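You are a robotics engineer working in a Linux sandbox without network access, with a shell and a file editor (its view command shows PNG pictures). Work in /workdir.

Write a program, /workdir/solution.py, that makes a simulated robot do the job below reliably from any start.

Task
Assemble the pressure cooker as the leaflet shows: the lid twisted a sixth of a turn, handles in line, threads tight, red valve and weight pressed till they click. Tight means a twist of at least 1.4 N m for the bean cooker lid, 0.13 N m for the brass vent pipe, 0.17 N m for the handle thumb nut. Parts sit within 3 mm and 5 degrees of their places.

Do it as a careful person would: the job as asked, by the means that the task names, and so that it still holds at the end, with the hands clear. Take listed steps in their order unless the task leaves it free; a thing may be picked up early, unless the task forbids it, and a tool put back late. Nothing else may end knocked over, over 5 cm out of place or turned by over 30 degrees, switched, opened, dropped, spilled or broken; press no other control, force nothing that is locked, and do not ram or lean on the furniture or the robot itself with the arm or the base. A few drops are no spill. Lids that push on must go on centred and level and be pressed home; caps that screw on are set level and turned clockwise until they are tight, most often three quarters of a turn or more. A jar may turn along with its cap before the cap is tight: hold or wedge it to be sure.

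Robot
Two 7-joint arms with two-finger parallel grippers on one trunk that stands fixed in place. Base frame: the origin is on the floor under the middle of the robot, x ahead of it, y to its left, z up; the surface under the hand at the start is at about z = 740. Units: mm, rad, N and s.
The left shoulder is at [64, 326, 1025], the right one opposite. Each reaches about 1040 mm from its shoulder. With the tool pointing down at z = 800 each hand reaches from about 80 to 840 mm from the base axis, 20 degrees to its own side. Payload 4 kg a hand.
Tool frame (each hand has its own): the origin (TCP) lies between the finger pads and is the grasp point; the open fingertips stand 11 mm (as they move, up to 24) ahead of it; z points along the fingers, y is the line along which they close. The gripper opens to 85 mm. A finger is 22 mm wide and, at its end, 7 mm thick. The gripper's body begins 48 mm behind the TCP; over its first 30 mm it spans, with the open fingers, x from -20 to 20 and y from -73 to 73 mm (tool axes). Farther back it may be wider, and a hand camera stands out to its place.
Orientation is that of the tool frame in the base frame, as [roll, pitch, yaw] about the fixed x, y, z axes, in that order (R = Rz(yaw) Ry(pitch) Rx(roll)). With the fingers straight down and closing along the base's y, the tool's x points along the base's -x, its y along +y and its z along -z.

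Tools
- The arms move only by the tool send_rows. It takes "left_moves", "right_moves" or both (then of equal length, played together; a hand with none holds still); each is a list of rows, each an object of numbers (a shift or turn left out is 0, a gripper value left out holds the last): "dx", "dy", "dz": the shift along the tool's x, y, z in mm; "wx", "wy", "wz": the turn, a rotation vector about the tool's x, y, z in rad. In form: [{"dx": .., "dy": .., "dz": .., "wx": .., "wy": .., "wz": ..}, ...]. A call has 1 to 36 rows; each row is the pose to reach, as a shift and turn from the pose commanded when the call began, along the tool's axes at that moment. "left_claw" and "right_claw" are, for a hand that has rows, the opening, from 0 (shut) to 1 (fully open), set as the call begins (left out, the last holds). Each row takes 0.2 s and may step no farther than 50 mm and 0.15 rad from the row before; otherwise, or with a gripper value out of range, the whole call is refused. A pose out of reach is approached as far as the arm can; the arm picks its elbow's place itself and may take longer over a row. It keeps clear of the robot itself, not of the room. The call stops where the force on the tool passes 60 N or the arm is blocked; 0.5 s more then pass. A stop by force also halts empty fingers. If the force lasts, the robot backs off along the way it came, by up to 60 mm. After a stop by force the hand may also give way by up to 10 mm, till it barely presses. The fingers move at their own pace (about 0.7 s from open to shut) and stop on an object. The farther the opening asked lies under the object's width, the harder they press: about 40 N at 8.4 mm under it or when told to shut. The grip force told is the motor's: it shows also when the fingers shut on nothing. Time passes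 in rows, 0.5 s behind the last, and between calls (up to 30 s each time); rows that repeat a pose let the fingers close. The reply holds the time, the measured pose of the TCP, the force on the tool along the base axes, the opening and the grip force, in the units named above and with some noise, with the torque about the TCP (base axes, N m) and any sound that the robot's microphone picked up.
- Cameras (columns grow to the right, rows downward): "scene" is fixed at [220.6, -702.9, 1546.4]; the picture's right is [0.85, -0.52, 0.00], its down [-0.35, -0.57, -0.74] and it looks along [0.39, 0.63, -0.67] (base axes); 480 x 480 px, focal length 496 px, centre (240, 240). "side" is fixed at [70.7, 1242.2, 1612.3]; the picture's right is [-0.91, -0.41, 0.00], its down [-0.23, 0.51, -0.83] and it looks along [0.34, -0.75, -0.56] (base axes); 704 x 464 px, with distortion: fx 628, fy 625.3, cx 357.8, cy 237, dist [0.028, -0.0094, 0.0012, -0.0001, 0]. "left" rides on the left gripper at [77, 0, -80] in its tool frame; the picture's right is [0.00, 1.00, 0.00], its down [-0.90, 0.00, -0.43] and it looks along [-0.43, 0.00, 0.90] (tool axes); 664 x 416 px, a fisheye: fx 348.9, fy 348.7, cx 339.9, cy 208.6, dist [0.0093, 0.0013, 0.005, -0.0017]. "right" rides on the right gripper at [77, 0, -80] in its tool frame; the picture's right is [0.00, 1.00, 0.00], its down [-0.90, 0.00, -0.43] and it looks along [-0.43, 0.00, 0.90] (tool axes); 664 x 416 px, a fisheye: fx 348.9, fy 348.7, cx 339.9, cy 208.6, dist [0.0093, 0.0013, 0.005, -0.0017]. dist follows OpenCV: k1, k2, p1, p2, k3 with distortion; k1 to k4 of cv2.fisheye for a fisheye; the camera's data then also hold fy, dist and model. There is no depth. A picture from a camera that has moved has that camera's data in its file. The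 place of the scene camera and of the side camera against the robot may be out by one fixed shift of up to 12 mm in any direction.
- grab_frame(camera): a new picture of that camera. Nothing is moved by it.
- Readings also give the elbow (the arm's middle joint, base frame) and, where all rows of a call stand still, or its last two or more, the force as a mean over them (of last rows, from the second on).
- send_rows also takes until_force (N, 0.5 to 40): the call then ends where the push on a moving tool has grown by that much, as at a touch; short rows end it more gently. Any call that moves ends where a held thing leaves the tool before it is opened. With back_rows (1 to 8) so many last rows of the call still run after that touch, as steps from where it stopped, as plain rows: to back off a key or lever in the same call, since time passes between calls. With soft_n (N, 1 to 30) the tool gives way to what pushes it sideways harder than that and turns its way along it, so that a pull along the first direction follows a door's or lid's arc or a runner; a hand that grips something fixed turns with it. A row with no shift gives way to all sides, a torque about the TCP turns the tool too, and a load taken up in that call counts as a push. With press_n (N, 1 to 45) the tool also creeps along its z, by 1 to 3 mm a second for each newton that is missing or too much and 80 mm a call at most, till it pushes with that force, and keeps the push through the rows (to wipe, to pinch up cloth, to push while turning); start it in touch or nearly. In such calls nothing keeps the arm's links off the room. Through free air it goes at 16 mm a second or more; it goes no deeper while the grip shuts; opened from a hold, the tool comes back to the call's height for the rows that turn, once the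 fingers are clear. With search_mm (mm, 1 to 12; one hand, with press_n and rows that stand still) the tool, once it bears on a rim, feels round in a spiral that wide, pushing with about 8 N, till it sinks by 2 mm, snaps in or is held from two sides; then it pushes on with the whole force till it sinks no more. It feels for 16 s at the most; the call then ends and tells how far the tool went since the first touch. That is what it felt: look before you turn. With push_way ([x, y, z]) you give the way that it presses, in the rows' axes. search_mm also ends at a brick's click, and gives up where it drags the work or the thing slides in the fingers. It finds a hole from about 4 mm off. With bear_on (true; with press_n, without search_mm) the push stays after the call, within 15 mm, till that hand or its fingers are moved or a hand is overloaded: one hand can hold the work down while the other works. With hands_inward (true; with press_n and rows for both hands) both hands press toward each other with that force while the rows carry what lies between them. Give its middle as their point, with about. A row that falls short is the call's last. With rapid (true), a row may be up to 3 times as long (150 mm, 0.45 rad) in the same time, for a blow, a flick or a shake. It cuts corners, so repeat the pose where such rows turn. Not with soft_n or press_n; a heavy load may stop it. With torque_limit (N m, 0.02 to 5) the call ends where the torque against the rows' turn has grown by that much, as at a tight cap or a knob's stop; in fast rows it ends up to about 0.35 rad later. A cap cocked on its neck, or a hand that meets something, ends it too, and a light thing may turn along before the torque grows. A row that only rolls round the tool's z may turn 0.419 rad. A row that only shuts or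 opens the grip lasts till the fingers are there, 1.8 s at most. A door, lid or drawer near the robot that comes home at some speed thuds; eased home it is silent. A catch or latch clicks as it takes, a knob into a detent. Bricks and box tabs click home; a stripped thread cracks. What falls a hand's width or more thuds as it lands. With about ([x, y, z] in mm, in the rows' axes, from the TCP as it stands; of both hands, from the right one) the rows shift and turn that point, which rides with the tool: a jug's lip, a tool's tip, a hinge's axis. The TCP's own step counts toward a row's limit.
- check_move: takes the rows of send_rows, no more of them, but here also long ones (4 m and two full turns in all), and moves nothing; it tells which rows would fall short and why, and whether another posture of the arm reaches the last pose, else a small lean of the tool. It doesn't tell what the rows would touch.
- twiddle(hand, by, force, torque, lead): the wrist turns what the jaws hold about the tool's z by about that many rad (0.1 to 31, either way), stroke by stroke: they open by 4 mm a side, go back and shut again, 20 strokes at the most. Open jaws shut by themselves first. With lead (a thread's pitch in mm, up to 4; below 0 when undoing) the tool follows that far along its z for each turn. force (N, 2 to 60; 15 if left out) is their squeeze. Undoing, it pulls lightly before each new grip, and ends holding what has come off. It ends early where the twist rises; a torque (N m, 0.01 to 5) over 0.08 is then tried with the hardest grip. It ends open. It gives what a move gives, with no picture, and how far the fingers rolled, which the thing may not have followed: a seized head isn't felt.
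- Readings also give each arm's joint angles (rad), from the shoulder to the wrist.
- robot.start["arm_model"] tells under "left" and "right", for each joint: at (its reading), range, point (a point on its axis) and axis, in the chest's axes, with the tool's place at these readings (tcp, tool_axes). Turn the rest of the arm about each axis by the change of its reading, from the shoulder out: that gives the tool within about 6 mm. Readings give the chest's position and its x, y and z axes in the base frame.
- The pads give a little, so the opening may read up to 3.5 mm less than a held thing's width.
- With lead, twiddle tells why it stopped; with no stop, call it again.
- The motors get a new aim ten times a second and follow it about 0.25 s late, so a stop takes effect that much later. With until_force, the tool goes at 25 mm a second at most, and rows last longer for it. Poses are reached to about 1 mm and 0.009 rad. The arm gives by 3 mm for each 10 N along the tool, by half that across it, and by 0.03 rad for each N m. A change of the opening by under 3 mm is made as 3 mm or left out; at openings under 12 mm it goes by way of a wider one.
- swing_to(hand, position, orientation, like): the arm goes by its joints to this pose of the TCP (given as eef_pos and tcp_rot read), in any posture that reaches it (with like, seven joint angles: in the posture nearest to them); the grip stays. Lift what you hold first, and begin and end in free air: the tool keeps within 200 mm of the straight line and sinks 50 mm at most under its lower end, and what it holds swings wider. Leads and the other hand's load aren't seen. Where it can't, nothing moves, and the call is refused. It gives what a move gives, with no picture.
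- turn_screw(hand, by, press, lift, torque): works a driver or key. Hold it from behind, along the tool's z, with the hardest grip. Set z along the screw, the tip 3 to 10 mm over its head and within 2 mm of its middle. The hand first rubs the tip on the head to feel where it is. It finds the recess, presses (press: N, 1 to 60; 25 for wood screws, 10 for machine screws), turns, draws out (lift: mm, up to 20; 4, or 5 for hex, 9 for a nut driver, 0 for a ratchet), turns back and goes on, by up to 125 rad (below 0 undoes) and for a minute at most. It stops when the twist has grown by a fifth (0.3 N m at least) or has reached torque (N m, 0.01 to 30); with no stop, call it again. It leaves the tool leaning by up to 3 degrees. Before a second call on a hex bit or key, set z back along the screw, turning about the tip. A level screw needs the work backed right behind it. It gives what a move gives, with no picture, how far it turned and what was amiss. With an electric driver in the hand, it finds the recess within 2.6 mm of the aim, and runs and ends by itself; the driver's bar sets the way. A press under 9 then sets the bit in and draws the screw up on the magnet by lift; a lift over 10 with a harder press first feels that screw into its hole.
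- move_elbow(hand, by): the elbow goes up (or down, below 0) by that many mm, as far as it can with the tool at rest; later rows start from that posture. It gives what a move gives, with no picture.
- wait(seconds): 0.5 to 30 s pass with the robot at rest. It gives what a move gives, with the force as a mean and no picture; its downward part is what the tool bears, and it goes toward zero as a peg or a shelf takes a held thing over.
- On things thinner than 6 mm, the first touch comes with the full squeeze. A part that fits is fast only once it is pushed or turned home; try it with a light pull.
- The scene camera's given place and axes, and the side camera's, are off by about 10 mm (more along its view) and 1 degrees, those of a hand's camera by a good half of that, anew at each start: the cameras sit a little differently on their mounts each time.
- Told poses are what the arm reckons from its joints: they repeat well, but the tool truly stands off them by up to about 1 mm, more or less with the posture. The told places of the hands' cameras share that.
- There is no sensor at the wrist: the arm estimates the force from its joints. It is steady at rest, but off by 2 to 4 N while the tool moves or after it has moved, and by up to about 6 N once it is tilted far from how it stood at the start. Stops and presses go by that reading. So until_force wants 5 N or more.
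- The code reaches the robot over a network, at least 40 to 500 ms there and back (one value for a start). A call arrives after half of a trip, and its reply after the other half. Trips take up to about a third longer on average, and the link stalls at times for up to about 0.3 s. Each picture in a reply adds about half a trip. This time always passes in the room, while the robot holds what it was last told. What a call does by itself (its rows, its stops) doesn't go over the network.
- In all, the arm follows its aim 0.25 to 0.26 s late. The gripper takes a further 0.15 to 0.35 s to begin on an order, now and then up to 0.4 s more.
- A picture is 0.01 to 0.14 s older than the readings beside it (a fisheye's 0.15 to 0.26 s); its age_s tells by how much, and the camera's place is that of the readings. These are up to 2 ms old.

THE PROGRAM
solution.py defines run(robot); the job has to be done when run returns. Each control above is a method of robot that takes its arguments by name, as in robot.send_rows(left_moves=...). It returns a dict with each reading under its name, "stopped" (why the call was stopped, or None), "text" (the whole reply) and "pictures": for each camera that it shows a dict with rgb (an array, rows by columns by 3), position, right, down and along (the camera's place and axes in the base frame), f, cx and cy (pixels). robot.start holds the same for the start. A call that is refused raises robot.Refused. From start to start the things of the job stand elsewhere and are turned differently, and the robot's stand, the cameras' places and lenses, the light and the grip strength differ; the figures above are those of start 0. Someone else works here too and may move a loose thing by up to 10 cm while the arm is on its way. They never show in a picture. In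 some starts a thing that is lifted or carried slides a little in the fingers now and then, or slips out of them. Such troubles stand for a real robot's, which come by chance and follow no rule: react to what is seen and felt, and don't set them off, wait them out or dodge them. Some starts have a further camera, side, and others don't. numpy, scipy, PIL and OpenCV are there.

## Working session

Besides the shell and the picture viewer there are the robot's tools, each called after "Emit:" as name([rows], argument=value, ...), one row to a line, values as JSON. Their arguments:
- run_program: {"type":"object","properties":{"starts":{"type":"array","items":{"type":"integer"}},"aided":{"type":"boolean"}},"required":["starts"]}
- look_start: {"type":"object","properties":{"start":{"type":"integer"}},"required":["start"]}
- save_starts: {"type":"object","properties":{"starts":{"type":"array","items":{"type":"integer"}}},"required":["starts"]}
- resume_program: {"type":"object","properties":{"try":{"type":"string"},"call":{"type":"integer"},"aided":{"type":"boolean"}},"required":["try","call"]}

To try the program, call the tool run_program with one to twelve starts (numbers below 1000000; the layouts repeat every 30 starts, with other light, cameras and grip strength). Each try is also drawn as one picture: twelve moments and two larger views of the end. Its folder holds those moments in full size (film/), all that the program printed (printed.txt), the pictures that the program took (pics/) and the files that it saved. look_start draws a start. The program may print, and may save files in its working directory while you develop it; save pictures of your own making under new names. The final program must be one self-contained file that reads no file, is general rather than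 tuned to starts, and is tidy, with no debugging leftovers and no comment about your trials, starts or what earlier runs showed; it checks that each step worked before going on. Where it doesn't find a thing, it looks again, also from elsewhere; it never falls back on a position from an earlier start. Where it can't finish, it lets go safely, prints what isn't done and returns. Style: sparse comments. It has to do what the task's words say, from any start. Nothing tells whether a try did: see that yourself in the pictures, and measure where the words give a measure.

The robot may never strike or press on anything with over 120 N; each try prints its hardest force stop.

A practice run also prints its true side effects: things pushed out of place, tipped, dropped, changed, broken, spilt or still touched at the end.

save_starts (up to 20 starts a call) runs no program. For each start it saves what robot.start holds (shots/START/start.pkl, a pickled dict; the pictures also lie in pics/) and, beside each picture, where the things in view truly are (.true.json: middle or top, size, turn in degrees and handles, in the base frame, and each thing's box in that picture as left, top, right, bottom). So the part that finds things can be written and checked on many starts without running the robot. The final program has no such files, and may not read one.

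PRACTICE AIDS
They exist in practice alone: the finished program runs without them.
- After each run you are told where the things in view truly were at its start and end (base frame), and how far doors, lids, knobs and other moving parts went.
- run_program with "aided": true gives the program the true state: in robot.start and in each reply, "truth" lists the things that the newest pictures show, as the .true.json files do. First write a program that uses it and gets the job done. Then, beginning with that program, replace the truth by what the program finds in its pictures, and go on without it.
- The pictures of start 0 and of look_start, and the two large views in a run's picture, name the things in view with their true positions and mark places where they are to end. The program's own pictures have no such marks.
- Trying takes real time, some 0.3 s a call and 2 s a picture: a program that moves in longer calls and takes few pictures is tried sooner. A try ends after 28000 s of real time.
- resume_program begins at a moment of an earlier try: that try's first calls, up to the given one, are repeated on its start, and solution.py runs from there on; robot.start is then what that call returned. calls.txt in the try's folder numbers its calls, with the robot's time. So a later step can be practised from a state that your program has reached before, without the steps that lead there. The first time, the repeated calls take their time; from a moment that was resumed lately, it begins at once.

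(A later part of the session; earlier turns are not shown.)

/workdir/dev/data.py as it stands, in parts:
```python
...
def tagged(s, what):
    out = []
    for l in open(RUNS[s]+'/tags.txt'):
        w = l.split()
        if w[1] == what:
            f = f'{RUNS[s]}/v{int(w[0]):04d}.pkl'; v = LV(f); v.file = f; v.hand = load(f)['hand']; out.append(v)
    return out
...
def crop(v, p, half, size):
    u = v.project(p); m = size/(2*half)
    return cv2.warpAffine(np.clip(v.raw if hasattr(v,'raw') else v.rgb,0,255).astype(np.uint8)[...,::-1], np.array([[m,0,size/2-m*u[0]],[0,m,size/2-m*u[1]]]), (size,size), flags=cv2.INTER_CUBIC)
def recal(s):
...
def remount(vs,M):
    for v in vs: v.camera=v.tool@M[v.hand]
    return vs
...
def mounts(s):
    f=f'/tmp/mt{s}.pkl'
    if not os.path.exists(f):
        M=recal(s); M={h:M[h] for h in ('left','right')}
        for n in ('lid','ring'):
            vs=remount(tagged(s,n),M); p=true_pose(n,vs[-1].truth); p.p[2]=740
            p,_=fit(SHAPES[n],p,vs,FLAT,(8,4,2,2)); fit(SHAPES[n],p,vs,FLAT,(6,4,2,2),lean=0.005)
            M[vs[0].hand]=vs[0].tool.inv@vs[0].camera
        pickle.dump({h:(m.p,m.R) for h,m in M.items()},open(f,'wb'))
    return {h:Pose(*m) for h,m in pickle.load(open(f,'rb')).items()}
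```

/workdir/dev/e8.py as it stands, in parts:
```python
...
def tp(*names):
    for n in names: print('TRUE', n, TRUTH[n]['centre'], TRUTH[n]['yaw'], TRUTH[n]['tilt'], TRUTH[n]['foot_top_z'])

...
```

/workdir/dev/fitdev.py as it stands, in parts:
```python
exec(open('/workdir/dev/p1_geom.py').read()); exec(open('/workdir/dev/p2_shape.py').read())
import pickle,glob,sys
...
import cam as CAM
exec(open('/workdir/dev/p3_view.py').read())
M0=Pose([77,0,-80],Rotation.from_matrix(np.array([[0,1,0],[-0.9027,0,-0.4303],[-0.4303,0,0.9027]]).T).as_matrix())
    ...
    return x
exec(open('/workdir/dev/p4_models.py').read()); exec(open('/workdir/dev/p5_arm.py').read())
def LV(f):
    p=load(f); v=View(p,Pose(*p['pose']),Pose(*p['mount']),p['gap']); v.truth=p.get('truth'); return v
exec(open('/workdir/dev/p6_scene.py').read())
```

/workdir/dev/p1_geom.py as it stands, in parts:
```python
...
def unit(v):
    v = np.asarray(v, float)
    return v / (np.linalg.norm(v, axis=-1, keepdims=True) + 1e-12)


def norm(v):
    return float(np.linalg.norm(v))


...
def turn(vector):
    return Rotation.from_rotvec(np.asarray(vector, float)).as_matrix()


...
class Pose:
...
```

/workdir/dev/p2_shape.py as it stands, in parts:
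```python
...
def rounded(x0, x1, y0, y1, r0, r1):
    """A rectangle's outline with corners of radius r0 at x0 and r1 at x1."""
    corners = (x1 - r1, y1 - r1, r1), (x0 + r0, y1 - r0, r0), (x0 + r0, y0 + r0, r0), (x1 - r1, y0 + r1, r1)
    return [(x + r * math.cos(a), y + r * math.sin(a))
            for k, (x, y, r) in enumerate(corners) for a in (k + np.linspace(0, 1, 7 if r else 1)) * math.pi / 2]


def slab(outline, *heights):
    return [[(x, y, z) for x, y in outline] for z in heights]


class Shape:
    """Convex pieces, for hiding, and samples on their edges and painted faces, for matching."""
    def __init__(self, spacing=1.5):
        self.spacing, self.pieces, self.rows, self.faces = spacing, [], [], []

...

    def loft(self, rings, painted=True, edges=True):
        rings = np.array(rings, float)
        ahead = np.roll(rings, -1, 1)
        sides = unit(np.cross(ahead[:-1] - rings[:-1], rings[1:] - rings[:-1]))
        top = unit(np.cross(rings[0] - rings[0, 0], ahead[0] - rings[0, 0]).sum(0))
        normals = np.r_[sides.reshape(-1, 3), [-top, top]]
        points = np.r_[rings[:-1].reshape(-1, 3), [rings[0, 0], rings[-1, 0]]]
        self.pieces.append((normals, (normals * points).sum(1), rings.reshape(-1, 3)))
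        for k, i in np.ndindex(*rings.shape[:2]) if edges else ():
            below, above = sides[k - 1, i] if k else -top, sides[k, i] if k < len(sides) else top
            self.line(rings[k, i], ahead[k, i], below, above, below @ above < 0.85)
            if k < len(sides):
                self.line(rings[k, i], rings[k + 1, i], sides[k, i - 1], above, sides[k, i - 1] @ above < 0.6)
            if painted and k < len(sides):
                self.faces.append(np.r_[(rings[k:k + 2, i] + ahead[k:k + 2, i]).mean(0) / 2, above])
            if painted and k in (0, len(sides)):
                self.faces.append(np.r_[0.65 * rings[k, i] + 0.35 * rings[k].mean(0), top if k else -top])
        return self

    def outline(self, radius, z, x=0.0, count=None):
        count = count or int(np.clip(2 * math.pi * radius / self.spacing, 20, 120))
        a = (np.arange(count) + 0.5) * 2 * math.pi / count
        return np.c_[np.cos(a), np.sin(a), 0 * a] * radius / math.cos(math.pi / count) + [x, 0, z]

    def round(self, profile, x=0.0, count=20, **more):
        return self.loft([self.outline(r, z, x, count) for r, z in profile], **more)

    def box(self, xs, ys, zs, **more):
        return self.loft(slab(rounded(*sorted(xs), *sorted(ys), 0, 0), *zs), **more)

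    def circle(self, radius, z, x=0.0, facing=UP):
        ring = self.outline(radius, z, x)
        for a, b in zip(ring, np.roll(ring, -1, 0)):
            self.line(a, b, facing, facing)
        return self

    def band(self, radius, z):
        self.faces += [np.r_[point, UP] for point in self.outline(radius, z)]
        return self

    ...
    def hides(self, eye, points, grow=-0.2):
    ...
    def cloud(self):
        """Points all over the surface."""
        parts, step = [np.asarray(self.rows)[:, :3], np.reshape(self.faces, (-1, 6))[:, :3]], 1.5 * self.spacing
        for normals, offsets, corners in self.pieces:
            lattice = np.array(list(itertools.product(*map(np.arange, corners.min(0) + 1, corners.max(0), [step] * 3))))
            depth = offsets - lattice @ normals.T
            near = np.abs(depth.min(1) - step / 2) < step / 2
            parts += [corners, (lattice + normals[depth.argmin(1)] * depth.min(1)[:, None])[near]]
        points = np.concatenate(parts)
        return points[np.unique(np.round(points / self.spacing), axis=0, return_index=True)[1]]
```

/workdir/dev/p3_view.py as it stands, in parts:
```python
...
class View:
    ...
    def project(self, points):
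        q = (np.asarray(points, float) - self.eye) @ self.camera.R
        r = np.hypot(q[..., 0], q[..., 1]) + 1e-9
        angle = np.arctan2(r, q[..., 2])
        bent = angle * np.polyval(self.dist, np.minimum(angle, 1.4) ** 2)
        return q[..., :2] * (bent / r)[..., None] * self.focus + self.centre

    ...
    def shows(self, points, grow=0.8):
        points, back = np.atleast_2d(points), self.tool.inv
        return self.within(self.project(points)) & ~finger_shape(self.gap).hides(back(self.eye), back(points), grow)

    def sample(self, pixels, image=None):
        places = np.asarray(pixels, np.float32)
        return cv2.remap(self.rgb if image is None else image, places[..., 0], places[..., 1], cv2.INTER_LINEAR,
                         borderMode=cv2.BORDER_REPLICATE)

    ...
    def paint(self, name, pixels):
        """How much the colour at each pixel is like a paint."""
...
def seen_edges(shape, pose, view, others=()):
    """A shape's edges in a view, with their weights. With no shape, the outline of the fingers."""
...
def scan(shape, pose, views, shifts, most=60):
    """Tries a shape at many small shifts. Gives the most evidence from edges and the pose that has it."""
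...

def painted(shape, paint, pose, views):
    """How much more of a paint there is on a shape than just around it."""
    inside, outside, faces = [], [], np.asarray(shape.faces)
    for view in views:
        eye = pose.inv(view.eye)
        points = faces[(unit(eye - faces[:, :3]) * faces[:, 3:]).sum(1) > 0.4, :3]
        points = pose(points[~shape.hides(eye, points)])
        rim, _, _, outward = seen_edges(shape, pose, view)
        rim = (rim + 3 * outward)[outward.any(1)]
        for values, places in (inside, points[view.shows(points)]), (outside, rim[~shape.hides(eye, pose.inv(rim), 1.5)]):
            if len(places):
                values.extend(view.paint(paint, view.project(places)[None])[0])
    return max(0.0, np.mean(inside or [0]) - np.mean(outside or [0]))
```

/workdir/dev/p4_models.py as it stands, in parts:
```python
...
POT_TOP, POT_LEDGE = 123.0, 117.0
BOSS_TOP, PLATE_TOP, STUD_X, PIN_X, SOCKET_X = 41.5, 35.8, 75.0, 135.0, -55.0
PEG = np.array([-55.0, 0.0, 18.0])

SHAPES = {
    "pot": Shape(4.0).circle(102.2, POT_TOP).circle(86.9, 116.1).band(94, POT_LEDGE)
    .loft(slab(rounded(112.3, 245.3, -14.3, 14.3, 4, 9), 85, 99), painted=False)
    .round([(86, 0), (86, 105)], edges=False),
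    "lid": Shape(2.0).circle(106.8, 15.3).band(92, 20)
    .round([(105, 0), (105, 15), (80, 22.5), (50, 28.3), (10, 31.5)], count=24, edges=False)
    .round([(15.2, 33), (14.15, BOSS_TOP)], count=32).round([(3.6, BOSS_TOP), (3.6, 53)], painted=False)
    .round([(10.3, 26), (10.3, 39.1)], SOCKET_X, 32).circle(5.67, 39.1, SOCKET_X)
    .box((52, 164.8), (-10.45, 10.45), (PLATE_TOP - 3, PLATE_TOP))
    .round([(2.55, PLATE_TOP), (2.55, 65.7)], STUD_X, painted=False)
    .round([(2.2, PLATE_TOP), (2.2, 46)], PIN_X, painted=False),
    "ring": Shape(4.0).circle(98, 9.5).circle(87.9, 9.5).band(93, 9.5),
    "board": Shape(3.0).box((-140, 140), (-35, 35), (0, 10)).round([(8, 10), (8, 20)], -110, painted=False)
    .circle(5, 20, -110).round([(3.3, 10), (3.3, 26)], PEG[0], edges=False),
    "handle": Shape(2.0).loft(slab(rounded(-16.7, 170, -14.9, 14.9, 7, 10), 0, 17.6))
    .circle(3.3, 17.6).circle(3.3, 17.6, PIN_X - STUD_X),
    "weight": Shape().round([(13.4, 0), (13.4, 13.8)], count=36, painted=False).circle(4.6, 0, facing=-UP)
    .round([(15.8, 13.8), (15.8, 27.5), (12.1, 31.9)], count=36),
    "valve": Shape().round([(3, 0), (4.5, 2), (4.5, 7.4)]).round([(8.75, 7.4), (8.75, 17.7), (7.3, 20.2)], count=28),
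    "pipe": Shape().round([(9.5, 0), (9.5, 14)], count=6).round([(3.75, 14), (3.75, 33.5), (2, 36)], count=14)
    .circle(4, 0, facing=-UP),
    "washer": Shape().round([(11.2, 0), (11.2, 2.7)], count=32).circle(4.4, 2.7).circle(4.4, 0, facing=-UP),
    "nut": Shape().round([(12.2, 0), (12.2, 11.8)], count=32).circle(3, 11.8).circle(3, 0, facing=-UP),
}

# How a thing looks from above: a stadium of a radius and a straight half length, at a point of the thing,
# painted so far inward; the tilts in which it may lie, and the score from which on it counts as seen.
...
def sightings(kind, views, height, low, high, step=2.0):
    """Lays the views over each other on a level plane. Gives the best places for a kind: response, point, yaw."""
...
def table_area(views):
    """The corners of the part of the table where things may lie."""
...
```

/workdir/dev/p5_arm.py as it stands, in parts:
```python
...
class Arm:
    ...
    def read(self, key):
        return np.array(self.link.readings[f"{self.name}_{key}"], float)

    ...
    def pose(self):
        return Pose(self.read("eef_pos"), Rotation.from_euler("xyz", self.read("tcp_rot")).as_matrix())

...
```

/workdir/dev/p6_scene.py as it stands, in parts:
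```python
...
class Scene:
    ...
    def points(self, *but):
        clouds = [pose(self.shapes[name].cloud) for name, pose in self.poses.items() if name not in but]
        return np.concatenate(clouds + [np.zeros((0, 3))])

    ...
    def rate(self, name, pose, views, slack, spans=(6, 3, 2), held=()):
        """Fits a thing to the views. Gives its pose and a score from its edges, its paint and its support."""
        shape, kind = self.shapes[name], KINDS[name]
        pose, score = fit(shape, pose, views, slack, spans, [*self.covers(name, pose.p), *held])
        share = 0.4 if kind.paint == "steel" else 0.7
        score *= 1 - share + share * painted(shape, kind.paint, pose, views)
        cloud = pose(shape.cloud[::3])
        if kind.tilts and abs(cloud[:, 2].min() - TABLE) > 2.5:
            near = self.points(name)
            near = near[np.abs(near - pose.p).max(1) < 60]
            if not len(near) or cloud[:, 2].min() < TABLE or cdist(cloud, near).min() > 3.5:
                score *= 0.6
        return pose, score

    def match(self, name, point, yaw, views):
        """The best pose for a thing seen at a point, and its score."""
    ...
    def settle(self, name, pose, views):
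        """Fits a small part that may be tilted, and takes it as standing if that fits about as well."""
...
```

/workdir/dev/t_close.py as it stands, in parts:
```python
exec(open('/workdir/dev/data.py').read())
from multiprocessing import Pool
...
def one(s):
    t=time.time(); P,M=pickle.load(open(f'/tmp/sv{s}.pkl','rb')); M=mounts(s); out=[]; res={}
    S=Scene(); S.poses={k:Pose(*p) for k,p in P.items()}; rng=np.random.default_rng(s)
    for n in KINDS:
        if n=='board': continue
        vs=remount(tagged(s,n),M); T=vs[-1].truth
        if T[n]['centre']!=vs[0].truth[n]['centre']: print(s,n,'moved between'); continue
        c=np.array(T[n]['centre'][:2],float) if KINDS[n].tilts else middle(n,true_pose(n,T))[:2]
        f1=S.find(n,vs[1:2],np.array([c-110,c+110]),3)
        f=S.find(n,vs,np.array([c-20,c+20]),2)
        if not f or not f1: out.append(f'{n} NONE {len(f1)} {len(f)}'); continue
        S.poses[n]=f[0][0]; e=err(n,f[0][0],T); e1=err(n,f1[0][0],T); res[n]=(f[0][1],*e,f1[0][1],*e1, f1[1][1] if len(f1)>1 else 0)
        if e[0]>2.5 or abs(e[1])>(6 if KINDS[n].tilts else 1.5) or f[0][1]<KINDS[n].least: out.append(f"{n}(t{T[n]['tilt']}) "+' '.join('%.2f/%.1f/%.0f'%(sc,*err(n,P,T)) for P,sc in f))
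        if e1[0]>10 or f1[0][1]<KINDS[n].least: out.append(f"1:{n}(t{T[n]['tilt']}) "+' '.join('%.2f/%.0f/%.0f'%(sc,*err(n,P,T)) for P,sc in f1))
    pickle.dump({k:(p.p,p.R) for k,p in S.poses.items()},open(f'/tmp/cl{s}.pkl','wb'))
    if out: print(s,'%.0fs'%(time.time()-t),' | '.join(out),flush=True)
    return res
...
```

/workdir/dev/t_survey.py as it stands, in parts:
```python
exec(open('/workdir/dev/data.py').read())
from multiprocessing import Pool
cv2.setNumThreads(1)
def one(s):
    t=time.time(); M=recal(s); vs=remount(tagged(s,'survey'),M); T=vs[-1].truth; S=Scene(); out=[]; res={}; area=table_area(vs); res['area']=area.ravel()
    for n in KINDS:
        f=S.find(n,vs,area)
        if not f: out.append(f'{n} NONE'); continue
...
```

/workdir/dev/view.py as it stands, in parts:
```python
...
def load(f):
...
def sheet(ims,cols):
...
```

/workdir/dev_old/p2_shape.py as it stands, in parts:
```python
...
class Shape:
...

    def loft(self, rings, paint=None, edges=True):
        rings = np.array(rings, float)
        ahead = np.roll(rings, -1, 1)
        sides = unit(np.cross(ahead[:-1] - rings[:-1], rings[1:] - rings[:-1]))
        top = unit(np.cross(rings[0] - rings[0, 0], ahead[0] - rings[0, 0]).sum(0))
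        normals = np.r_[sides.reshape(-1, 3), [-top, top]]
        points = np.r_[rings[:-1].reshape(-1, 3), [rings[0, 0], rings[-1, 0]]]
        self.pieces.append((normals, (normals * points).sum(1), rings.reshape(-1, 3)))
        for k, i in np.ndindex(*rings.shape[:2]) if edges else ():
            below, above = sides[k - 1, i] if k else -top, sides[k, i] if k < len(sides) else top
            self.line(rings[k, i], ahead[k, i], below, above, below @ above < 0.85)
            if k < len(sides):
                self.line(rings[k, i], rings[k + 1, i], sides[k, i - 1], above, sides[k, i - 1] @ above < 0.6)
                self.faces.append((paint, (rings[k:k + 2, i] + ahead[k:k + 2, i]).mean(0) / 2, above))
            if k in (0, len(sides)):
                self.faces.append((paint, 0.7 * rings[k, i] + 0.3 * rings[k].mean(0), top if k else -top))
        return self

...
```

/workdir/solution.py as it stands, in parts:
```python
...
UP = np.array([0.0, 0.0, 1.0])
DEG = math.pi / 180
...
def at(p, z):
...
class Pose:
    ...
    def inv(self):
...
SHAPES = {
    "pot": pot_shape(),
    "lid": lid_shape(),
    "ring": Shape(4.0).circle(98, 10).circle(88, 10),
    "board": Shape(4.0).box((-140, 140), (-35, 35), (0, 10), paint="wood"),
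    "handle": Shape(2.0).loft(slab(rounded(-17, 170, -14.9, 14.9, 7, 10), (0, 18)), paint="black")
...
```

```bash
cd /workdir && export OMP_NUM_THREADS=1 && cat > /tmp/a.py <<'E'
exec(open('/workdir/dev/data.py').read())
ims=[]
for s,n in ((77,'pipe'),(80,'pipe'),(66,'weight'),(79,'valve')):
    vs=remount(tagged(s,n),mounts(s)); T=vs[-1].truth; print(s,T[n]['centre'],T[n]['tilt'],T[n]['foot_top_z'])
    for v in vs: ims.append(crop(v,np.array(T[n]['centre'],float),70,230))
    c=np.array(T[n]['centre'],float)
    v=vs[1]; u=v.project(c); col=v.sample(u[None,None])[0,0]; r,g,b=np.log((col+8)/(v.table+8)); print('  col',col,'table',v.table,r-g,2*g-r-b)
    ims.append(cv2.resize(np.clip(v.paint(KINDS[n].paint,np.dstack(np.meshgrid(np.arange(-70,70)+u[0],np.arange(-70,70)+u[1])))*255,0,255).astype(np.uint8),(230,230))[...,None].repeat(3,2))
cv2.imwrite('/tmp/a.png',sheet(ims,4))
E
python3 /tmp/a.py
```

```text
77 [434.0, -256.0, 759.0] 90 [750.0, 769.0]
  col [108.31  79.76  20.9 ] table [146.39 174.34 193.58] 0.44803175 0.7630819
80 [450.0, -413.0, 759.0] 90 [750.0, 769.0]
  col [150.73 110.59  29.9 ] table [186.48 208.28 216.46] 0.39780068 0.7799088
66 [591.0, -317.0, 756.0] 180 [740.0, 772.0]
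  col [198.06 194.32 192.06] table [164.75 188.09 198.25] 0.14507891 -0.08331542
79 [492.0, -181.0, 760.0] 0 [750.0, 770.0]
  col [157.86  42.02  35.02] table [131.67 156.78 165.36] 1.3640425 -1.1625228
```

View /tmp/a.png

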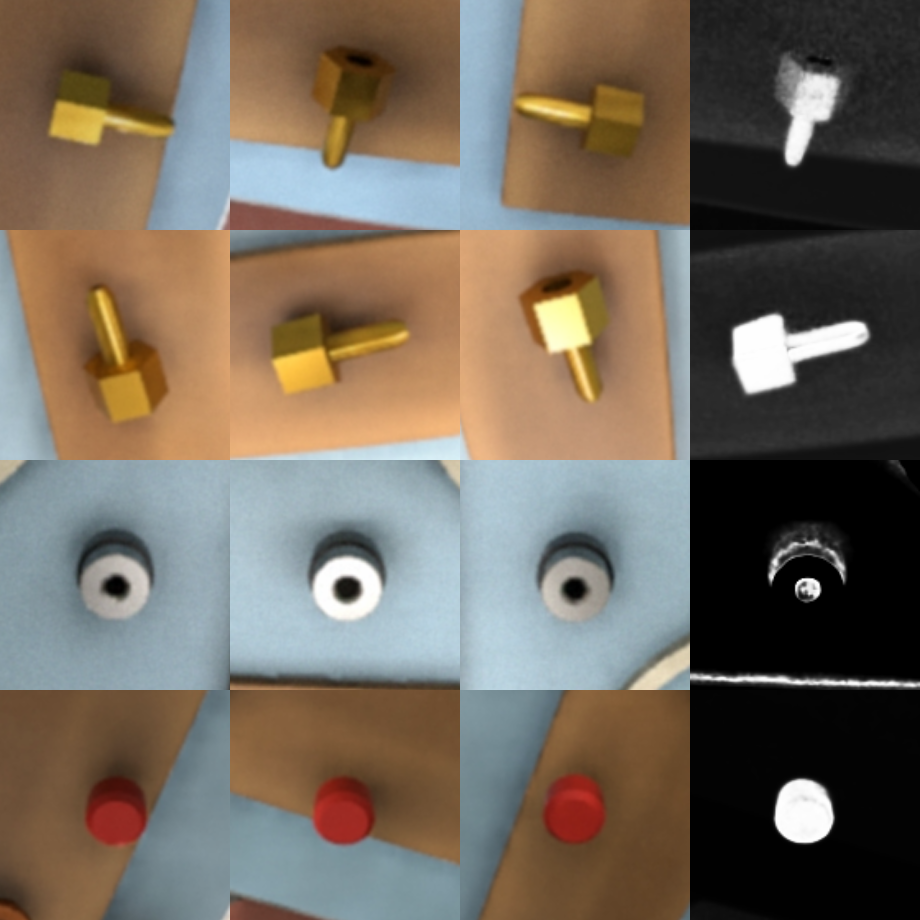

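```bash
cd /workdir && export OMP_NUM_THREADS=1 && cat > /tmp/a.py <<'E'
exec(open('/workdir/dev/data.py').read())
for s,n in ((77,'pipe'),(80,'pipe')):
    vs=remount(tagged(s,n),mounts(s)); T=vs[-1].truth
    P,M=pickle.load(open(f'/tmp/sv{s}.pkl','rb')); S=Scene(); S.poses={k:Pose(*p) for k,p in P.items()}
    print({k:(p.p.round(),round(p.yaw/DEG)) for k,p in S.poses.items()}, T['board'], T['pipe'])
    c=np.array(T[n]['centre'][:2],float)
    for r,p,y in sightings(KINDS[n],vs,753,c-20,c+20):
        Q,sc=S.match(n,p,y,vs); print(r,p,Q.p,Q.axis,sc)
E
python3 /tmp/a.py
```

```text
{'pot': (array([650., 130., 741.]), -87), 'lid': (array([639., 462., 740.]), 20), 'ring': (array([ 822., -325.,  740.]), 0), 'board': (array([ 444., -160.,  740.]), -87), 'handle': (array([562., 279., 741.]), 177), 'weight': (array([ 532., -223.,  740.]), 35), 'valve': (array([432., 137., 739.]), 40), 'pipe': (array([ 448., -255.,  776.]), -162), 'washer': (array([ 441., -105.,  759.]), -104), 'nut': (array([506., 103., 741.]), 20)} {'name': 'valve board', 'centre': [444.0, -160.0, 753.0], 'size': [280.0, 70.0, 26.0], 'yaw': -87.0, 'tilt': 0, 'foot_top_z': [740.0, 766.0]} {'name': 'brass vent pipe', 'centre': [434.0, -256.0, 759.0], 'size': [19.0, 22.0, 36.0], 'yaw': 179.0, 'tilt': 90, 'foot_top_z': [750.0, 769.0]}
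0.4700490070965268 [ 446. -260.  753.] [ 450.96 -253.55  750.86] [-0.97 -0.06  0.25] 0.14683704
{'pot': (array([652.,  55., 740.]), -89), 'lid': (array([645., 356., 741.]), 58), 'ring': (array([ 654., -429.,  740.]), 0), 'board': (array([ 449., -345.,  739.]), -95), 'handle': (array([452.,  93., 739.]), -74), 'weight': (array([ 541., -372.,  739.]), 21), 'valve': (array([ 444., -121.,  738.]), 37), 'pipe': (array([ 455., -403.,  778.]), 176), 'washer': (array([ 453., -290.,  758.]), 0), 'nut': (array([ 396., -729.,  749.]), -76)} {'name': 'valve board', 'centre': [448.0, -345.0, 753.0], 'size': [280.0, 70.0, 26.0], 'yaw': -95.0, 'tilt': 0, 'foot_top_z': [740.0, 766.0]} {'name': 'brass vent pipe', 'centre': [450.0, -413.0, 759.0], 'size': [19.0, 22.0, 36.0], 'yaw': -87.0, 'tilt': 90, 'foot_top_z': [750.0, 769.0]}
0.19803114126691493 [ 452. -425.  753.] [ 460.26 -426.5   766.88] [-0.13  0.74 -0.66] 0.06607647
0.35144155745718775 [ 452. -401.  753.] [ 451.09 -396.15  748.12] [-0.02 -0.92  0.38] 0.14259012
```

```bash
cd /workdir && export OMP_NUM_THREADS=1 && cat > /tmp/a.py <<'E'
exec(open('/workdir/dev/data.py').read())
for s,n,ax in ((77,'pipe',179),(80,'pipe',-87)):
    vs=remount(tagged(s,n),mounts(s)); T=vs[-1].truth
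    P,M=pickle.load(open(f'/tmp/sv{s}.pkl','rb')); S=Scene(); S.poses={k:Pose(*p) for k,p in P.items()}
    c=np.array(T[n]['centre'],float); R=turn(UP*ax*DEG)@turn([0,math.pi/2,0]); Q=Pose(c-R@[0,0,18],R)
    Q2,sc=S.settle(n,Q,vs); print(Q.p,Q2.p,Q2.axis,sc, scan(SHAPES[n],Q2,vs,np.zeros((1,3)),40)[0])
    b=S.points(n); point=at(c,753); b=b[(np.linalg.norm((b-point)[:,:2],axis=1)<14)]; print(len(b), np.unique(b[:,2].round()))
print(len(SHAPES['board'].cloud), np.unique(SHAPES['board'].cloud[:,2].round(),return_counts=True))
E
python3 /tmp/a.py
```

```text
[ 452.   -256.31  759.  ] [ 451.97 -256.32  758.73] [-1.    0.03  0.  ] 0.19940336 107.22288300175654
32 [740. 750.]
[ 449.06 -395.02  759.  ] [ 449.4  -394.75  758.87] [ 0.04 -1.    0.01] 0.21144253 133.4389228672712
32 [739.]
1670 (array([ 0.,  2.,  5.,  6.,  8., 10., 11., 12., 15., 16., 18., 20., 24., 26.]), array([1151,    4,    8,  136,    4,  265,    5,   16,   16,    5,   16,   32,    4,    8]))
```

```bash
cd /workdir && export OMP_NUM_THREADS=1 && python3 - <<'E'
s=open('dev/p2_shape.py').read()
old=s[s.index("            near = np.abs(depth.min(1)"):s.index("        points = np.concatenate(parts)")]
s=s.replace(old,'''            i, k = np.nonzero((depth < step) & (depth.min(1) > 0)[:, None])
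            skin = lattice[i] + normals[k] * depth[i, k, None]
            parts += [corners, skin[(skin @ normals.T - offsets).max(1) < 0.1]]
''')
s=s.replace("def loft(self, rings, painted=True, edges=True):","def loft(self, rings, paint=None, edges=True):")
s=s.replace('''            if painted and k < len(sides):
                self.faces.append(np.r_[(rings[k:k + 2, i] + ahead[k:k + 2, i]).mean(0) / 2, above])
            if painted and k in (0, len(sides)):
                self.faces.append(np.r_[0.65 * rings[k, i] + 0.35 * rings[k].mean(0), top if k else -top])
''','''            if paint and k < len(sides):
                self.faces[paint].append(np.r_[(rings[k:k + 2, i] + ahead[k:k + 2, i]).mean(0) / 2, above])
            if paint and k in (0, len(sides)):
                self.faces[paint].append(np.r_[0.65 * rings[k, i] + 0.35 * rings[k].mean(0), top if k else -top])
''')
s=s.replace("spacing, [], [], []","spacing, [], [], collections.defaultdict(list)")
s=s.replace('''    def band(self, radius, z):
        self.faces += [''','''    def band(self, radius, z, paint):
        self.faces[paint] += [''')
s=s.replace("parts, step = [np.asarray(self.rows)[:, :3], np.reshape(self.faces, (-1, 6))[:, :3]], 1.5 * self.spacing",
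 "parts, step = [np.asarray(rows)[:, :3] for rows in (self.rows, *self.faces.values())], 1.5 * self.spacing")
s=s.replace("def round(self, profile, x=0.0, count=20, **more):\n        return self.loft([self.outline(r, z, x, count) for r, z in profile], **more)",
"def round(self, profile, paint=None, x=0.0, count=20, edges=True):\n        return self.loft([self.outline(r, z, x, count) for r, z in profile], paint, edges)")
s=s.replace("def box(self, xs, ys, zs, **more):\n        return self.loft(slab(rounded(*sorted(xs), *sorted(ys), 0, 0), *zs), **more)",
"def box(self, xs, ys, zs, paint=None, edges=True):\n        return self.loft(slab(rounded(*sorted(xs), *sorted(ys), 0, 0), *zs), paint, edges)")
open('dev/p2_shape.py','w').write(s)

s=open('dev/p3_view.py').read()
old=s[s.index('def painted('):]
s=s.replace(old,'''def painted(shape, pose, views):
    """How much more of its paints there is on a shape than just around it."""
    gains = []
    for view, (paint, faces) in itertools.product(views, shape.faces.items()):
        eye, faces = pose.inv(view.eye), np.asarray(faces)
        inside = faces[(unit(eye - faces[:, :3]) * faces[:, 3:]).sum(1) > 0.4, :3]
        inside = pose(inside[~shape.hides(eye, inside)])
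        rim, _, _, outward = seen_edges(shape, pose, view)
        around = (rim + 3 * outward)[outward.any(1)]
        inside, around = inside[view.shows(inside)], around[~shape.hides(eye, pose.inv(around), 1.5)]
        if len(inside) and len(around):
            gains.extend(view.paint(paint, view.project(inside)[None])[0] - view.paint(paint, view.project(around)[None]).mean())
    return max(0.0, np.mean(gains or [0]))
''')
open('dev/p3_view.py','w').write(s)

s=open('dev/p4_models.py').read()
old=s[s.index('SHAPES = {'):s.index('# How a thing looks')]
s=s.replace(old,'''SHAPES = {
    "pot": Shape(4.0).circle(102.2, POT_TOP).circle(86.9, 116.1).band(94, POT_LEDGE, "steel")
    .loft(slab(rounded(112.3, 245.3, -14.3, 14.3, 4, 9), 85, 99)).round([(86, 0), (86, 105)], edges=False),
    "lid": Shape(2.0).circle(106.8, 15.3).band(92, 20, "steel")
    .round([(105, 0), (105, 15), (80, 22.5), (50, 28.3), (10, 31.5)], count=24, edges=False)
    .round([(15.2, 33), (14.15, BOSS_TOP)], "steel", count=32).round([(3.6, BOSS_TOP), (3.6, 53)])
    .round([(10.3, 26), (10.3, 39.1)], "steel", SOCKET_X, 32).circle(5.67, 39.1, SOCKET_X)
    .box((52, 164.8), (-10.45, 10.45), (PLATE_TOP - 3, PLATE_TOP), "steel")
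    .round([(2.55, PLATE_TOP), (2.55, 65.7)], x=STUD_X).round([(2.2, PLATE_TOP), (2.2, 46)], x=PIN_X),
    "ring": Shape(4.0).circle(98, 9.5).circle(87.9, 9.5).band(93, 9.5, "cream"),
    "board": Shape(3.0).box((-140, 140), (-35, 35), (0, 10), "wood").round([(8, 10), (8, 20)], x=-110)
    .circle(5, 20, -110).round([(3.3, 10), (3.3, 26)], x=PEG[0], edges=False),
    "handle": Shape(2.0).loft(slab(rounded(-16.7, 170, -14.9, 14.9, 7, 10), 0, 17.6), "black")
    .circle(3.3, 17.6).circle(3.3, 17.6, PIN_X - STUD_X),
    "weight": Shape().round([(13.4, 0), (13.4, 13.8)], "steel", count=36).circle(4.6, 0, facing=-UP)
    .round([(15.8, 13.8), (15.8, 27.5), (12.1, 31.9)], "black", count=36),
    "valve": Shape().round([(3, 0), (4.5, 2), (4.5, 7.4)], "red")
    .round([(8.75, 7.4), (8.75, 17.7), (7.3, 20.2)], "red", count=28),
    "pipe": Shape().round([(9.5, 0), (9.5, 14)], "brass", count=6).circle(4, 0, facing=-UP)
    .round([(3.75, 14), (3.75, 33.5), (2, 36)], "brass", count=14),
    "washer": Shape().round([(11.2, 0), (11.2, 2.7)], "orange", count=32).circle(4.4, 2.7).circle(4.4, 0, facing=-UP),
    "nut": Shape().round([(12.2, 0), (12.2, 11.8)], "steel", count=32).circle(3, 11.8).circle(3, 0, facing=-UP),
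}

''')
open('dev/p4_models.py','w').write(s)
s=open('dev/p6_scene.py').read()
s=s.replace("painted(shape, kind.paint, pose, views)","painted(shape, pose, views)")
open('dev/p6_scene.py','w').write(s)
s=open('dev/t_survey.py').read()
s=s.replace("M=recal(s)","M=mounts(s)")
open('dev/t_survey.py','w').write(s)
E
python3 /tmp/a.py; python3 - <<'E'
exec(open('/workdir/dev/data.py').read())
t=time.time(); print({n:len(s.cloud) for n,s in SHAPES.items()}, time.time()-t)
E
time python3 dev/t_survey.py
```

```text
[ 452.   -256.31  759.  ] [ 451.97 -256.32  758.73] [-1.    0.03  0.  ] 0.19984752 107.4646264598548
32 [740. 750.]
[ 449.06 -395.02  759.  ] [ 449.4  -394.75  758.87] [ 0.04 -1.    0.01] 0.21210527 130.4114737962311
32 [739.]
1750 (array([ 0.,  2.,  5.,  6.,  8., 10., 11., 12., 15., 16., 18., 20., 24., 26.]), array([1228,    4,    8,  138,    4,  266,    5,   16,   16,    5,   16,   32,    4,    8]))
{'pot': 3756, 'lid': 11136, 'ring': 360, 'board': 1750, 'handle': 2268, 'weight': 1626, 'valve': 568, 'pipe': 648, 'washer': 336, 'nut': 662} 0.10884547233581543
63 16s ring(t0) 0.24/1/0 0.03/439/0 0.03/186/0 0.02/186/0 0.02/288/0
62 17s ring(t0) 0.21/0/0 0.03/185/0 0.02/269/0 0.02/351/0 0.02/287/0 | washer(t0) 0.28/78/0 0.26/2/0 0.25/187/0 0.09/179/49 0.09/53/43 | nut(t37) 0.39/318/13 0.39/1/5 0.15/176/-37 0.14/224/-37 0.13/1044/20
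64 12s ring(t0) 0.22/1/0 0.03/185/0 0.02/261/0 0.02/313/0
65 17s ring(t0) 0.24/0/0 0.02/418/0 | pipe(t90) 0.25/2/1 0.12/140/-82 0.10/197/-90 0.09/86/-67 0.07/148/-1
66 16s ring(t0) 0.22/0/0 0.03/184/0 0.03/184/0 0.02/286/0 0.02/1009/0 | nut(t37) 0.39/319/13 0.32/1/1 0.15/274/-37 0.15/802/-37 0.12/790/10
67 16s ring(t0) 0.21/0/0 0.03/185/0 0.03/298/0 0.02/214/0 0.02/303/0
68 16s ring(t0) 0.22/2/0 0.03/186/0 0.03/183/0 0.02/196/0 0.02/289/0
69 16s ring(t0) 0.21/1/0 0.06/414/0 0.04/411/0 0.03/186/0 0.02/331/0
70 18s ring(t0) 0.21/0/0 0.04/504/0 0.03/185/0 0.02/185/0 0.02/245/0
71 13s ring(t0) 0.24/2/0 0.04/185/0 0.03/263/0 0.03/187/0 0.02/339/0
73 12s ring(t0) 0.23/1/0 0.03/184/0 0.03/185/0 0.03/185/0 0.02/294/0
72 16s ring(t0) 0.24/1/0 0.03/184/0 0.03/184/0 0.03/185/0 0.02/302/0
74 13s ring(t0) 0.22/1/0 0.05/506/0 0.05/489/0 0.03/531/0 0.02/184/0 | washer(t0) 0.27/79/0 0.26/188/0 0.18/12/21 0.16/67/53 0.10/57/22
75 18s ring(t0) 0.24/0/0 0.04/476/0 0.04/282/0 0.03/255/0 0.02/340/0 | weight(t83) 0.19/3/26 0.14/114/85 0.11/541/-62 0.09/401/-38 0.08/135/-60
76 13s ring(t0) 0.24/0/0 0.04/497/0 0.03/544/0 0.03/184/0 0.03/621/0
77 14s ring(t0) 0.21/1/0 0.03/764/0 0.02/185/0 0.02/185/0 0.02/398/0 | pipe(t90) 0.27/14/90 0.10/365/-65 0.08/336/44 0.08/226/2 0.07/153/-72
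78 18s ring(t0) 0.23/2/0 0.03/394/0 0.03/347/0 0.03/407/0 0.02/531/0 | washer(t0) 0.34/79/0 0.29/2/0 0.25/79/21 0.13/208/23 0.13/55/0
79 20s ring(t0) 0.22/1/0 0.07/518/0 0.02/185/0 0.02/185/0 0.02/247/0
80 12s ring(t0) 0.19/0/0 0.04/479/0 0.03/186/0 0.02/185/0 0.02/290/0 | pipe(t90) 0.14/11/84 0.09/178/-90 0.09/344/23 0.08/123/-72 0.07/205/29 | nut(t0) 0.42/494/50 0.26/840/76 0.23/1/0 0.17/231/53 0.11/277/23
81 15s ring(t0) 0.22/1/0 0.03/639/0 0.03/185/0 0.03/649/0 0.02/310/0
82 15s ring(t0) 0.23/1/0 0.03/184/0 0.03/184/0 0.02/250/0 0.02/333/0
83 12s ring(t0) 0.22/0/0 0.03/185/0 0.03/185/0 0.02/185/0 0.02/240/0
84 12s ring(t0) 0.23/1/0 0.03/186/0 0.03/300/0 0.03/186/0 0.03/185/0
85 16s ring(t0) 0.24/0/0 0.05/384/0 0.03/185/0 0.03/185/0 0.02/248/0
86 16s ring(t0) 0.21/0/0 0.03/432/0 0.03/185/0 0.03/52/0 0.02/300/0
87 15s ring(t0) 0.25/1/0 0.03/185/0 0.03/195/0 0.03/253/0 0.02/299/0
88 17s lid(t0) 0.20/1/-1 0.07/675/71 0.06/673/112 0.04/675/132 0.02/924/120 | ring(t0) 0.20/1/0 0.03/185/0 0.02/232/0 0.02/316/0 0.02/251/0 | valve(t0) 0.54/3/18
89 15s ring(t0) 0.24/1/0 0.04/301/0 0.04/531/0 0.02/303/0 0.02/372/0 | pipe(t90) 0.12/118/-90 0.10/213/-90 0.09/597/65 0.08/543/-1 0.00/24/-90
90 18s lid(t0) 0.07/803/-25 0.06/807/-158 0.05/918/-164 0.05/889/-164 0.03/1015/-29 | ring(t0) 0.02/220/0 0.02/290/0 0.02/190/0 0.01/187/0 | weight(t134) 0.21/209/24 0.08/102/-42 0.07/322/-51 0.07/353/-42 0.05/376/-97 | valve(t0) 0.50/9/180 0.15/372/180 0.11/386/44 0.09/323/180 0.08/280/180 | pipe(t90) 0.08/403/-90 0.08/431/0 0.08/378/90 0.07/368/46 0.07/247/-7 | nut(t0) 0.22/420/56 0.20/393/71 0.15/567/90 0.13/97/85 0.11/74/85
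91 15s ring(t0) 0.23/1/0 0.03/446/0 0.03/176/0 0.02/185/0 0.02/185/0
[[ 428.  480.  376.  376.  428.  380.  476.  476.  428.  428.  416.  424.  480.  380.  424.  380.  424.  428.  380.  380.  428.  424.  428.  380.  380.  428.  376.
   380.  380.  424.]
 [-756. -704. -704. -704. -760. -656. -804. -604. -608. -804. -804. -704. -608. -656. -704. -608. -804. -656. -756. -756. -756. -656. -804. -656. -708. -756. -656.
  -704. -608. -704.]
 [ 900.  900.  900.  900.  900.  900.  900.  900.  900.  900.  900.  900.  900.  900.  900.  900.  900.  900.  900.  900.  900.  900.  900.  900.  900.  900.  900.
   900.  900.  900.]
 [ 652.  588.  700.  700.  656.  752.  604.  512.  800.  492.  604.  704.  800.  752.  704.  800.  604.  624.  656.  656.  624.  752.  596.  752.  704.  652.  608.
   704.  480.  708.]]
pot 30 score [0.38 0.44 0.5 ] err [0.81 1.54] [0.25 0.67]
lid 29 score [0.2  0.26 0.32] err [0.71 2.18] [0.39 0.79]
ring 29 score [0.19 0.21 0.22] err [0.67 2.06] [0. 0.]
board 30 score [0.47 0.51 0.54] err [0.88 1.72] [0.21 0.53]
handle 30 score [0.47 0.52 0.64] err [0.74 1.86] [0.27 0.58]
weight 29 score [0.19 0.41 0.48] err [1.22 2.87] [ 0.   25.78]
valve 29 score [0.32 0.53 0.62] err [1.3  2.74] [ 0.   17.78]
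pipe 26 score [0.25 0.31 0.37] err [1.54 3.12] [1.55 5.06]
washer 27 score [0.25 0.31 0.36] err [1.87 2.62] [0. 0.]
nut 26 score [0.26 0.34 0.52] err [1.4  3.44] [ 0.   13.34]
real	3m53.607s
user	7m34.591s
sys	0m1.035s
```

```bash
cd /workdir && export OMP_NUM_THREADS=1 && python3 - <<'E'
s=open('dev/p2_shape.py').read()
s=s.replace("(depth < step) &","(depth < 1.01 * step) &")
open('dev/p2_shape.py','w').write(s)
s=open('dev/p3_view.py').read()
old=s[s.index("        inside, around = inside[view.shows"):s.index("    return max(0.0, np.mean(gains")]
s=s.replace(old,'''        inside, around = inside[view.shows(inside)], around[~shape.hides(eye, pose.inv(around), 1.5)]
        inside, around = (view.paint(paint, view.project(p)[None])[0] if len(p) else [0] for p in (inside, around))
        gains.extend(inside - np.mean(around))
''')
open('dev/p3_view.py','w').write(s)
E
cat > /tmp/a.py <<'E'
exec(open('/workdir/dev/data.py').read())
s=90
vs=remount(tagged(s,'survey'),mounts(s)); T=vs[-1].truth; print(table_area(vs), [v.table for v in vs]); print({n:T[n]['centre'] for n in T})
for n in ('lid','ring'):
    print(n, sorted([(round(r,2),p.tolist()) for r,p,y in sightings(KINDS[n],vs,750,*table_area(vs))])[::-1][:5])
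cv2.imwrite('/tmp/a.png',sheet([cv2.resize(v.rgb[...,::-1].astype(np.uint8),None,fx=.5,fy=.5) for v in vs],3))
E
python3 /tmp/a.py
```

```text
[[ 380. -608.]
 [ 900.  480.]] [array([136.44, 165.21, 172.71], dtype=float32), array([139.87, 168.03, 176.28], dtype=float32), array([130.86, 158.59, 165.4 ], dtype=float32), array([122.71, 145.24, 148.52], dtype=float32), array([120.03, 141.92, 145.01], dtype=float32), array([113.25, 135.22, 138.45], dtype=float32), array([125.91, 149.02, 152.68], dtype=float32)]
{'pot': [642.0, 86.0, 801.0], 'ring': [673.0, -304.0, 745.0], 'handle': [444.0, 256.0, 749.0], 'washer': [437.0, -97.0, 759.0], 'lid': [648.0, 481.0, 773.0], 'nut': [467.0, -173.0, 756.0], 'valve': [585.0, -384.0, 750.0], 'pipe': [700.0, -346.0, 749.0], 'weight': [642.0, -290.0, 759.0], 'board': [440.0, -152.0, 753.0], 'leaflet': [975.0, 85.0, 873.0]}
lid [(np.float64(0.44), [679.0, -297.0, 750.0]), (np.float64(0.29), [607.0, 157.0, 750.0]), (np.float64(0.26), [643.0, 137.0, 750.0]), (np.float64(0.25), [651.0, 155.0, 750.0]), (np.float64(0.18), [487.0, -493.0, 750.0])]
ring [(np.float64(1.19), [672.0, -304.0, 750.0]), (np.float64(0.24), [618.0, 154.0, 750.0]), (np.float64(0.21), [658.0, 146.0, 750.0]), (np.float64(0.13), [470.0, -510.0, 750.0]), (np.float64(0.12), [568.0, -152.0, 750.0])]
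```

View /tmp/a.png

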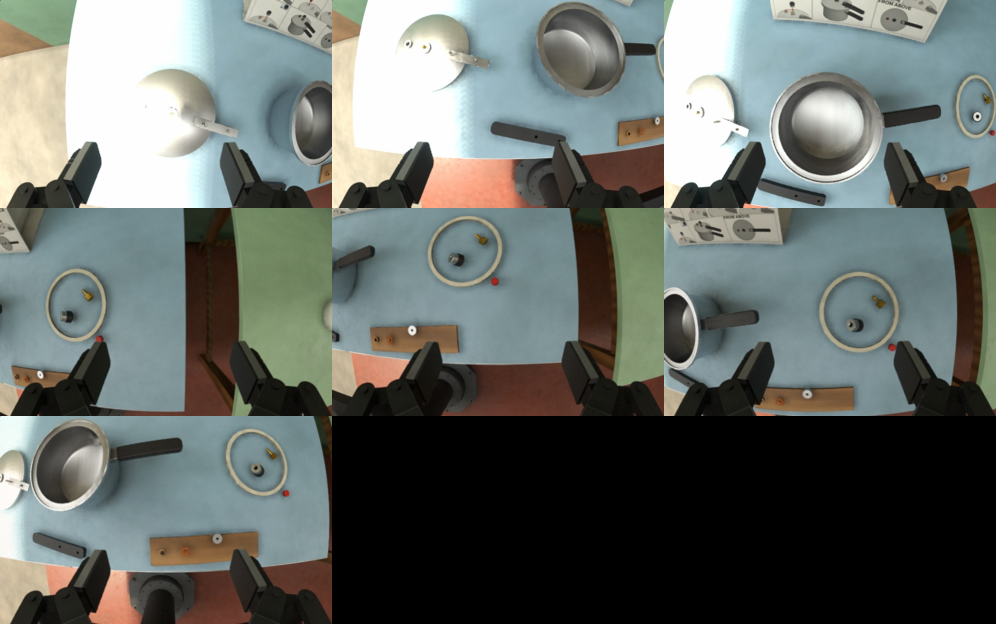

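```bash
cd /workdir && cat dev/e6b.py dev/e7b.py dev/e8b.py dev/e9.py; grep -h -i "snap\|twid" runs/0[23]*/printed.txt | cut -c1-420 | tail -14
```

```text
Link.call = _call
def run(robot):
    link, L, R = arms(robot, False)
    a = R
    g = hand([700, -330, 950], 0.0)
    a.swing(g)
    def test(name, steps, n=3):
        p0 = a.pose.p; c = np.zeros(3); out = []
        for d in steps:
            d = np.array(d, float); c += d
            link.call('send_rows', right_moves=[row(d*[1,-1,-1])]*n)
            out.append(a.pose.p - p0 - c)
        out = np.array(out)
        print(name)
        for k in range(3): print('  ', 'xyz'[k], ' '.join('%.1f' % e for e in out[:,k]))
    test('y', [(0,.25,0)]*12 + [(0,-.25,0)]*12)
    test('x', [(.25,0,0)]*12 + [(-.25,0,0)]*12)
    test('z', [(0,0,-1)]*12 + [(0,0,1)]*12)
    test('back', [(0,5,0),(0,-5,0),(0,-5,0),(0,5,0)]*3 + [(5,0,0),(-5,0,0),(-5,0,0),(5,0,0)]*3)
    test('zback', [(0,0,10),(0,0,-10)]*6)

Link.call = lambda self, name, **a: (lambda r: (_note(r), r)[1])(_call(self, name, **a))
def run(robot):
    link, L, R = arms(robot, False)
    _note(robot.start)
    L.swing(hand([500, 400, 1000], 0))
    out = []
    for kind in ['stud', 'boss', 'brack']*3:
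        link.call('grab_frame', camera='left')
        lid = true_pose('lid'); lid = level(at(lid.p, 740), lid.yaw)
        if kind == 'stud': g = either(L, lid([0,0,42.7+tip_reach(7)]), lid.yaw+90*DEG)
        if kind == 'boss': g = either(L, lid([0,0,33.3+tip_reach(31)]), lid.yaw+90*DEG)
        if kind == 'brack': g = either(L, lid([66,0,29+tip_reach(21)]), lid.yaw)
        L.move(g + UP*60, opening=45)
        L.move(g, step=20); L.trim(g); L.jaws(0)
        s = f'{kind} gap {L.gap}'
        z0 = L.pose.p[2] - 773
        for d in ([0,0,30],[0,0,40],[-40,0,40],[0,0,40],[0,0,8]):
            r = L.move(g + np.array(d,float), step=20)
            link.call('grab_frame', camera='left'); t = TRUTH['lid']
            s += f" | {L.pose.p[2]-t['centre'][2]-z0:.1f} t{t['tilt']} g{L.gap} {(r['stopped'] or '')[:30]}"
            if r['stopped']: break
        out.append(s)
        if not r['stopped']: L.move(g, step=3, until_force=6)
        L.jaws(45); L.move(g + UP*100)
    print('\n'.join(out))

def run(robot):
    link, L, R = arms(robot, False)
    _note(robot.start); seeall(link)
    tp('lid','pipe','weight','pot')
    held = pick_upright(R, 'weight', 31.6, lift=15, opening=55)
    g = hover(R, 'weight', held, [0,0,82], 6)
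    tp('lid','pipe','weight','pot')
    for k in range(8):
        r = R.move(R.aim - UP*6, step=1.5, until_force=8, settle=0)
        R.rest(3)
        R.look(); tp('weight')
        if r['stopped']: break
    for f in (12, 20, 30, 40):
        r = R.rest(6, press_n=f)
        R.look(); tp('weight', 'pot')
        if 'heard' in r['text']: break
    R.jaws(50); R.move(R.pose + UP*60); R.look()
    seeall(link)
    tp('lid','pipe','weight','pot')
    park(R)

def run(robot):
    link = Link(robot); R = Arm(link,'right'); L = Arm(link,'left')
    QUIET[0] = True
    s = robot.start['pictures']['scene']
    d, r, a = (np.array(s[k]) for k in ('down','right','along'))
    out = []
    R.swing(hand([450,-420,1080],0))
    M = Rotation.from_matrix(np.c_[r, np.cross(d, r), d]).as_matrix()
    g = Pose(np.array(s['position']) + a*620 + d*130, M)
    R.move(g)
    for k in range(3):
        pic = link.call('grab_frame', camera='scene')['pictures']['scene']
        out.append(dict(pic, pose=(R.pose.p,R.pose.R)))
        print(R.pose.p, R.read('joint angles'))
        R.send([row(vector=(0,0,t*math.pi/8)) for t in (1,2,3,4,4,4)], 85 if k else 30)
    _pk.dump(out, open('hand.pkl','wb'))
  #4 265.2 twid r {'by': 6.3,'force': 15,'torque': 0.25,'lead': 1.0} p[591.5,-27.4,939.2] F[-1.0,-1.7,-0.7] M[0.26,-0.08,-0.02] g36.1/0.1 fingers rolled: 6.301 | strokes: 4
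  #6 297.9 twid r {'by': 6.3,'force': 15,'torque': 0.25,'lead': 1.0} p[590.6,-27.2,938.3] F[0.2,-2.9,0.2] M[0.29,0.11,-0.02] g36.1/0.0 fingers rolled: 6.301 | strokes: 4
  #8 330.6 twid r {'by': 6.3,'force': 15,'torque': 0.25,'lead': 1.0} p[590.7,-26.9,937.2] F[0.9,-0.5,-1.0] M[-0.2,0.11,0.04] g36.1/0.0 fingers rolled: 6.301 | strokes: 4
  #1 393.2 twid r {'by': 25,'force': 15,'torque': 0.25,'lead': 1.0} p[590.2,-27.6,934.9] F[-0.2,-2.7,-1.4] M[0.07,0.01,0.11] g36.1/0.1 fingers rolled: 15.533 | strokes: 6
  #1 417.8 twid r {'by': 3,'force': 15,'torque': 0.25,'lead': 1.0} p[591.4,-27.1,934.9] F[1.3,-1.7,0.4] M[0.1,0.15,-0.01] g36.1/0.1 fingers rolled: 3.002 | strokes: 3{'stopped': None,'fingers rolled': 3.002,'strokes': 3}
  #31 457.1 send r {'until_force': 35} p[605.8,102.0,920.6] F[-4.3,-7.5,23.1] M[0.17,0.38,0.18] g17.7/44.4 heard: snap
  #1 602.4 twid r {'by': 12,'force': 15,'torque': 0.2,'lead': 1.0} p[599.7,48.4,929.7] F[1.1,-0.2,-2.1] M[0.06,0.25,0.12] g29.2/0.1 fingers rolled: 12.008 | strokes: 5{'stopped': None,'fingers rolled': 12.008,'strokes': 5}
  #3 659.6 twid r {'by': 12,'force': 15,'torque': 0.2,'lead': 1.0} p[599.2,48.2,928.0] F[0.4,-1.7,-1.8] M[0.26,0.11,-0.01] g29.2/0.0 fingers rolled: 12.008 | strokes: 5{'stopped': None,'fingers rolled': 12.008,'strokes': 5}
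  #5 682.7 twid r {'by': 12,'force': 15,'torque': 0.2,'lead': 1.0} p[599.6,47.6,927.1] F[1.4,-1.0,-0.3] M[-0.06,0.29,0.08] g29.2/0.1 fingers rolled: 1.1 | strokes: 3 | stopped: the twist at the wrist rose to the torque asked for{'stopped': 'the twist at the wrist rose to the torque asked for','fingers rolled': 1.1,'strokes': 3}
  #14 703.5 twid r {'by': 12,'force': 15,'torque': 0.26,'lead': 1.0} p[590.0,-26.1,936.7] F[1.3,-1.5,0.1] M[0.19,0.07,0.1] g36.8/0.0 fingers rolled: 0.367 | strokes: 2 | stopped: the twist at the wrist rose to the torque asked for{'stopped': 'the twist at the wrist rose to the torque asked for','fingers rolled': 0.367,'strokes': 2}
  #39 747.8 send r {'press_n': 12} p[604.7,49.9,951.5] F[-4.9,-5.8,9.1] M[-0.09,-0.08,0.04] g31.5/43.7 heard: snap
```

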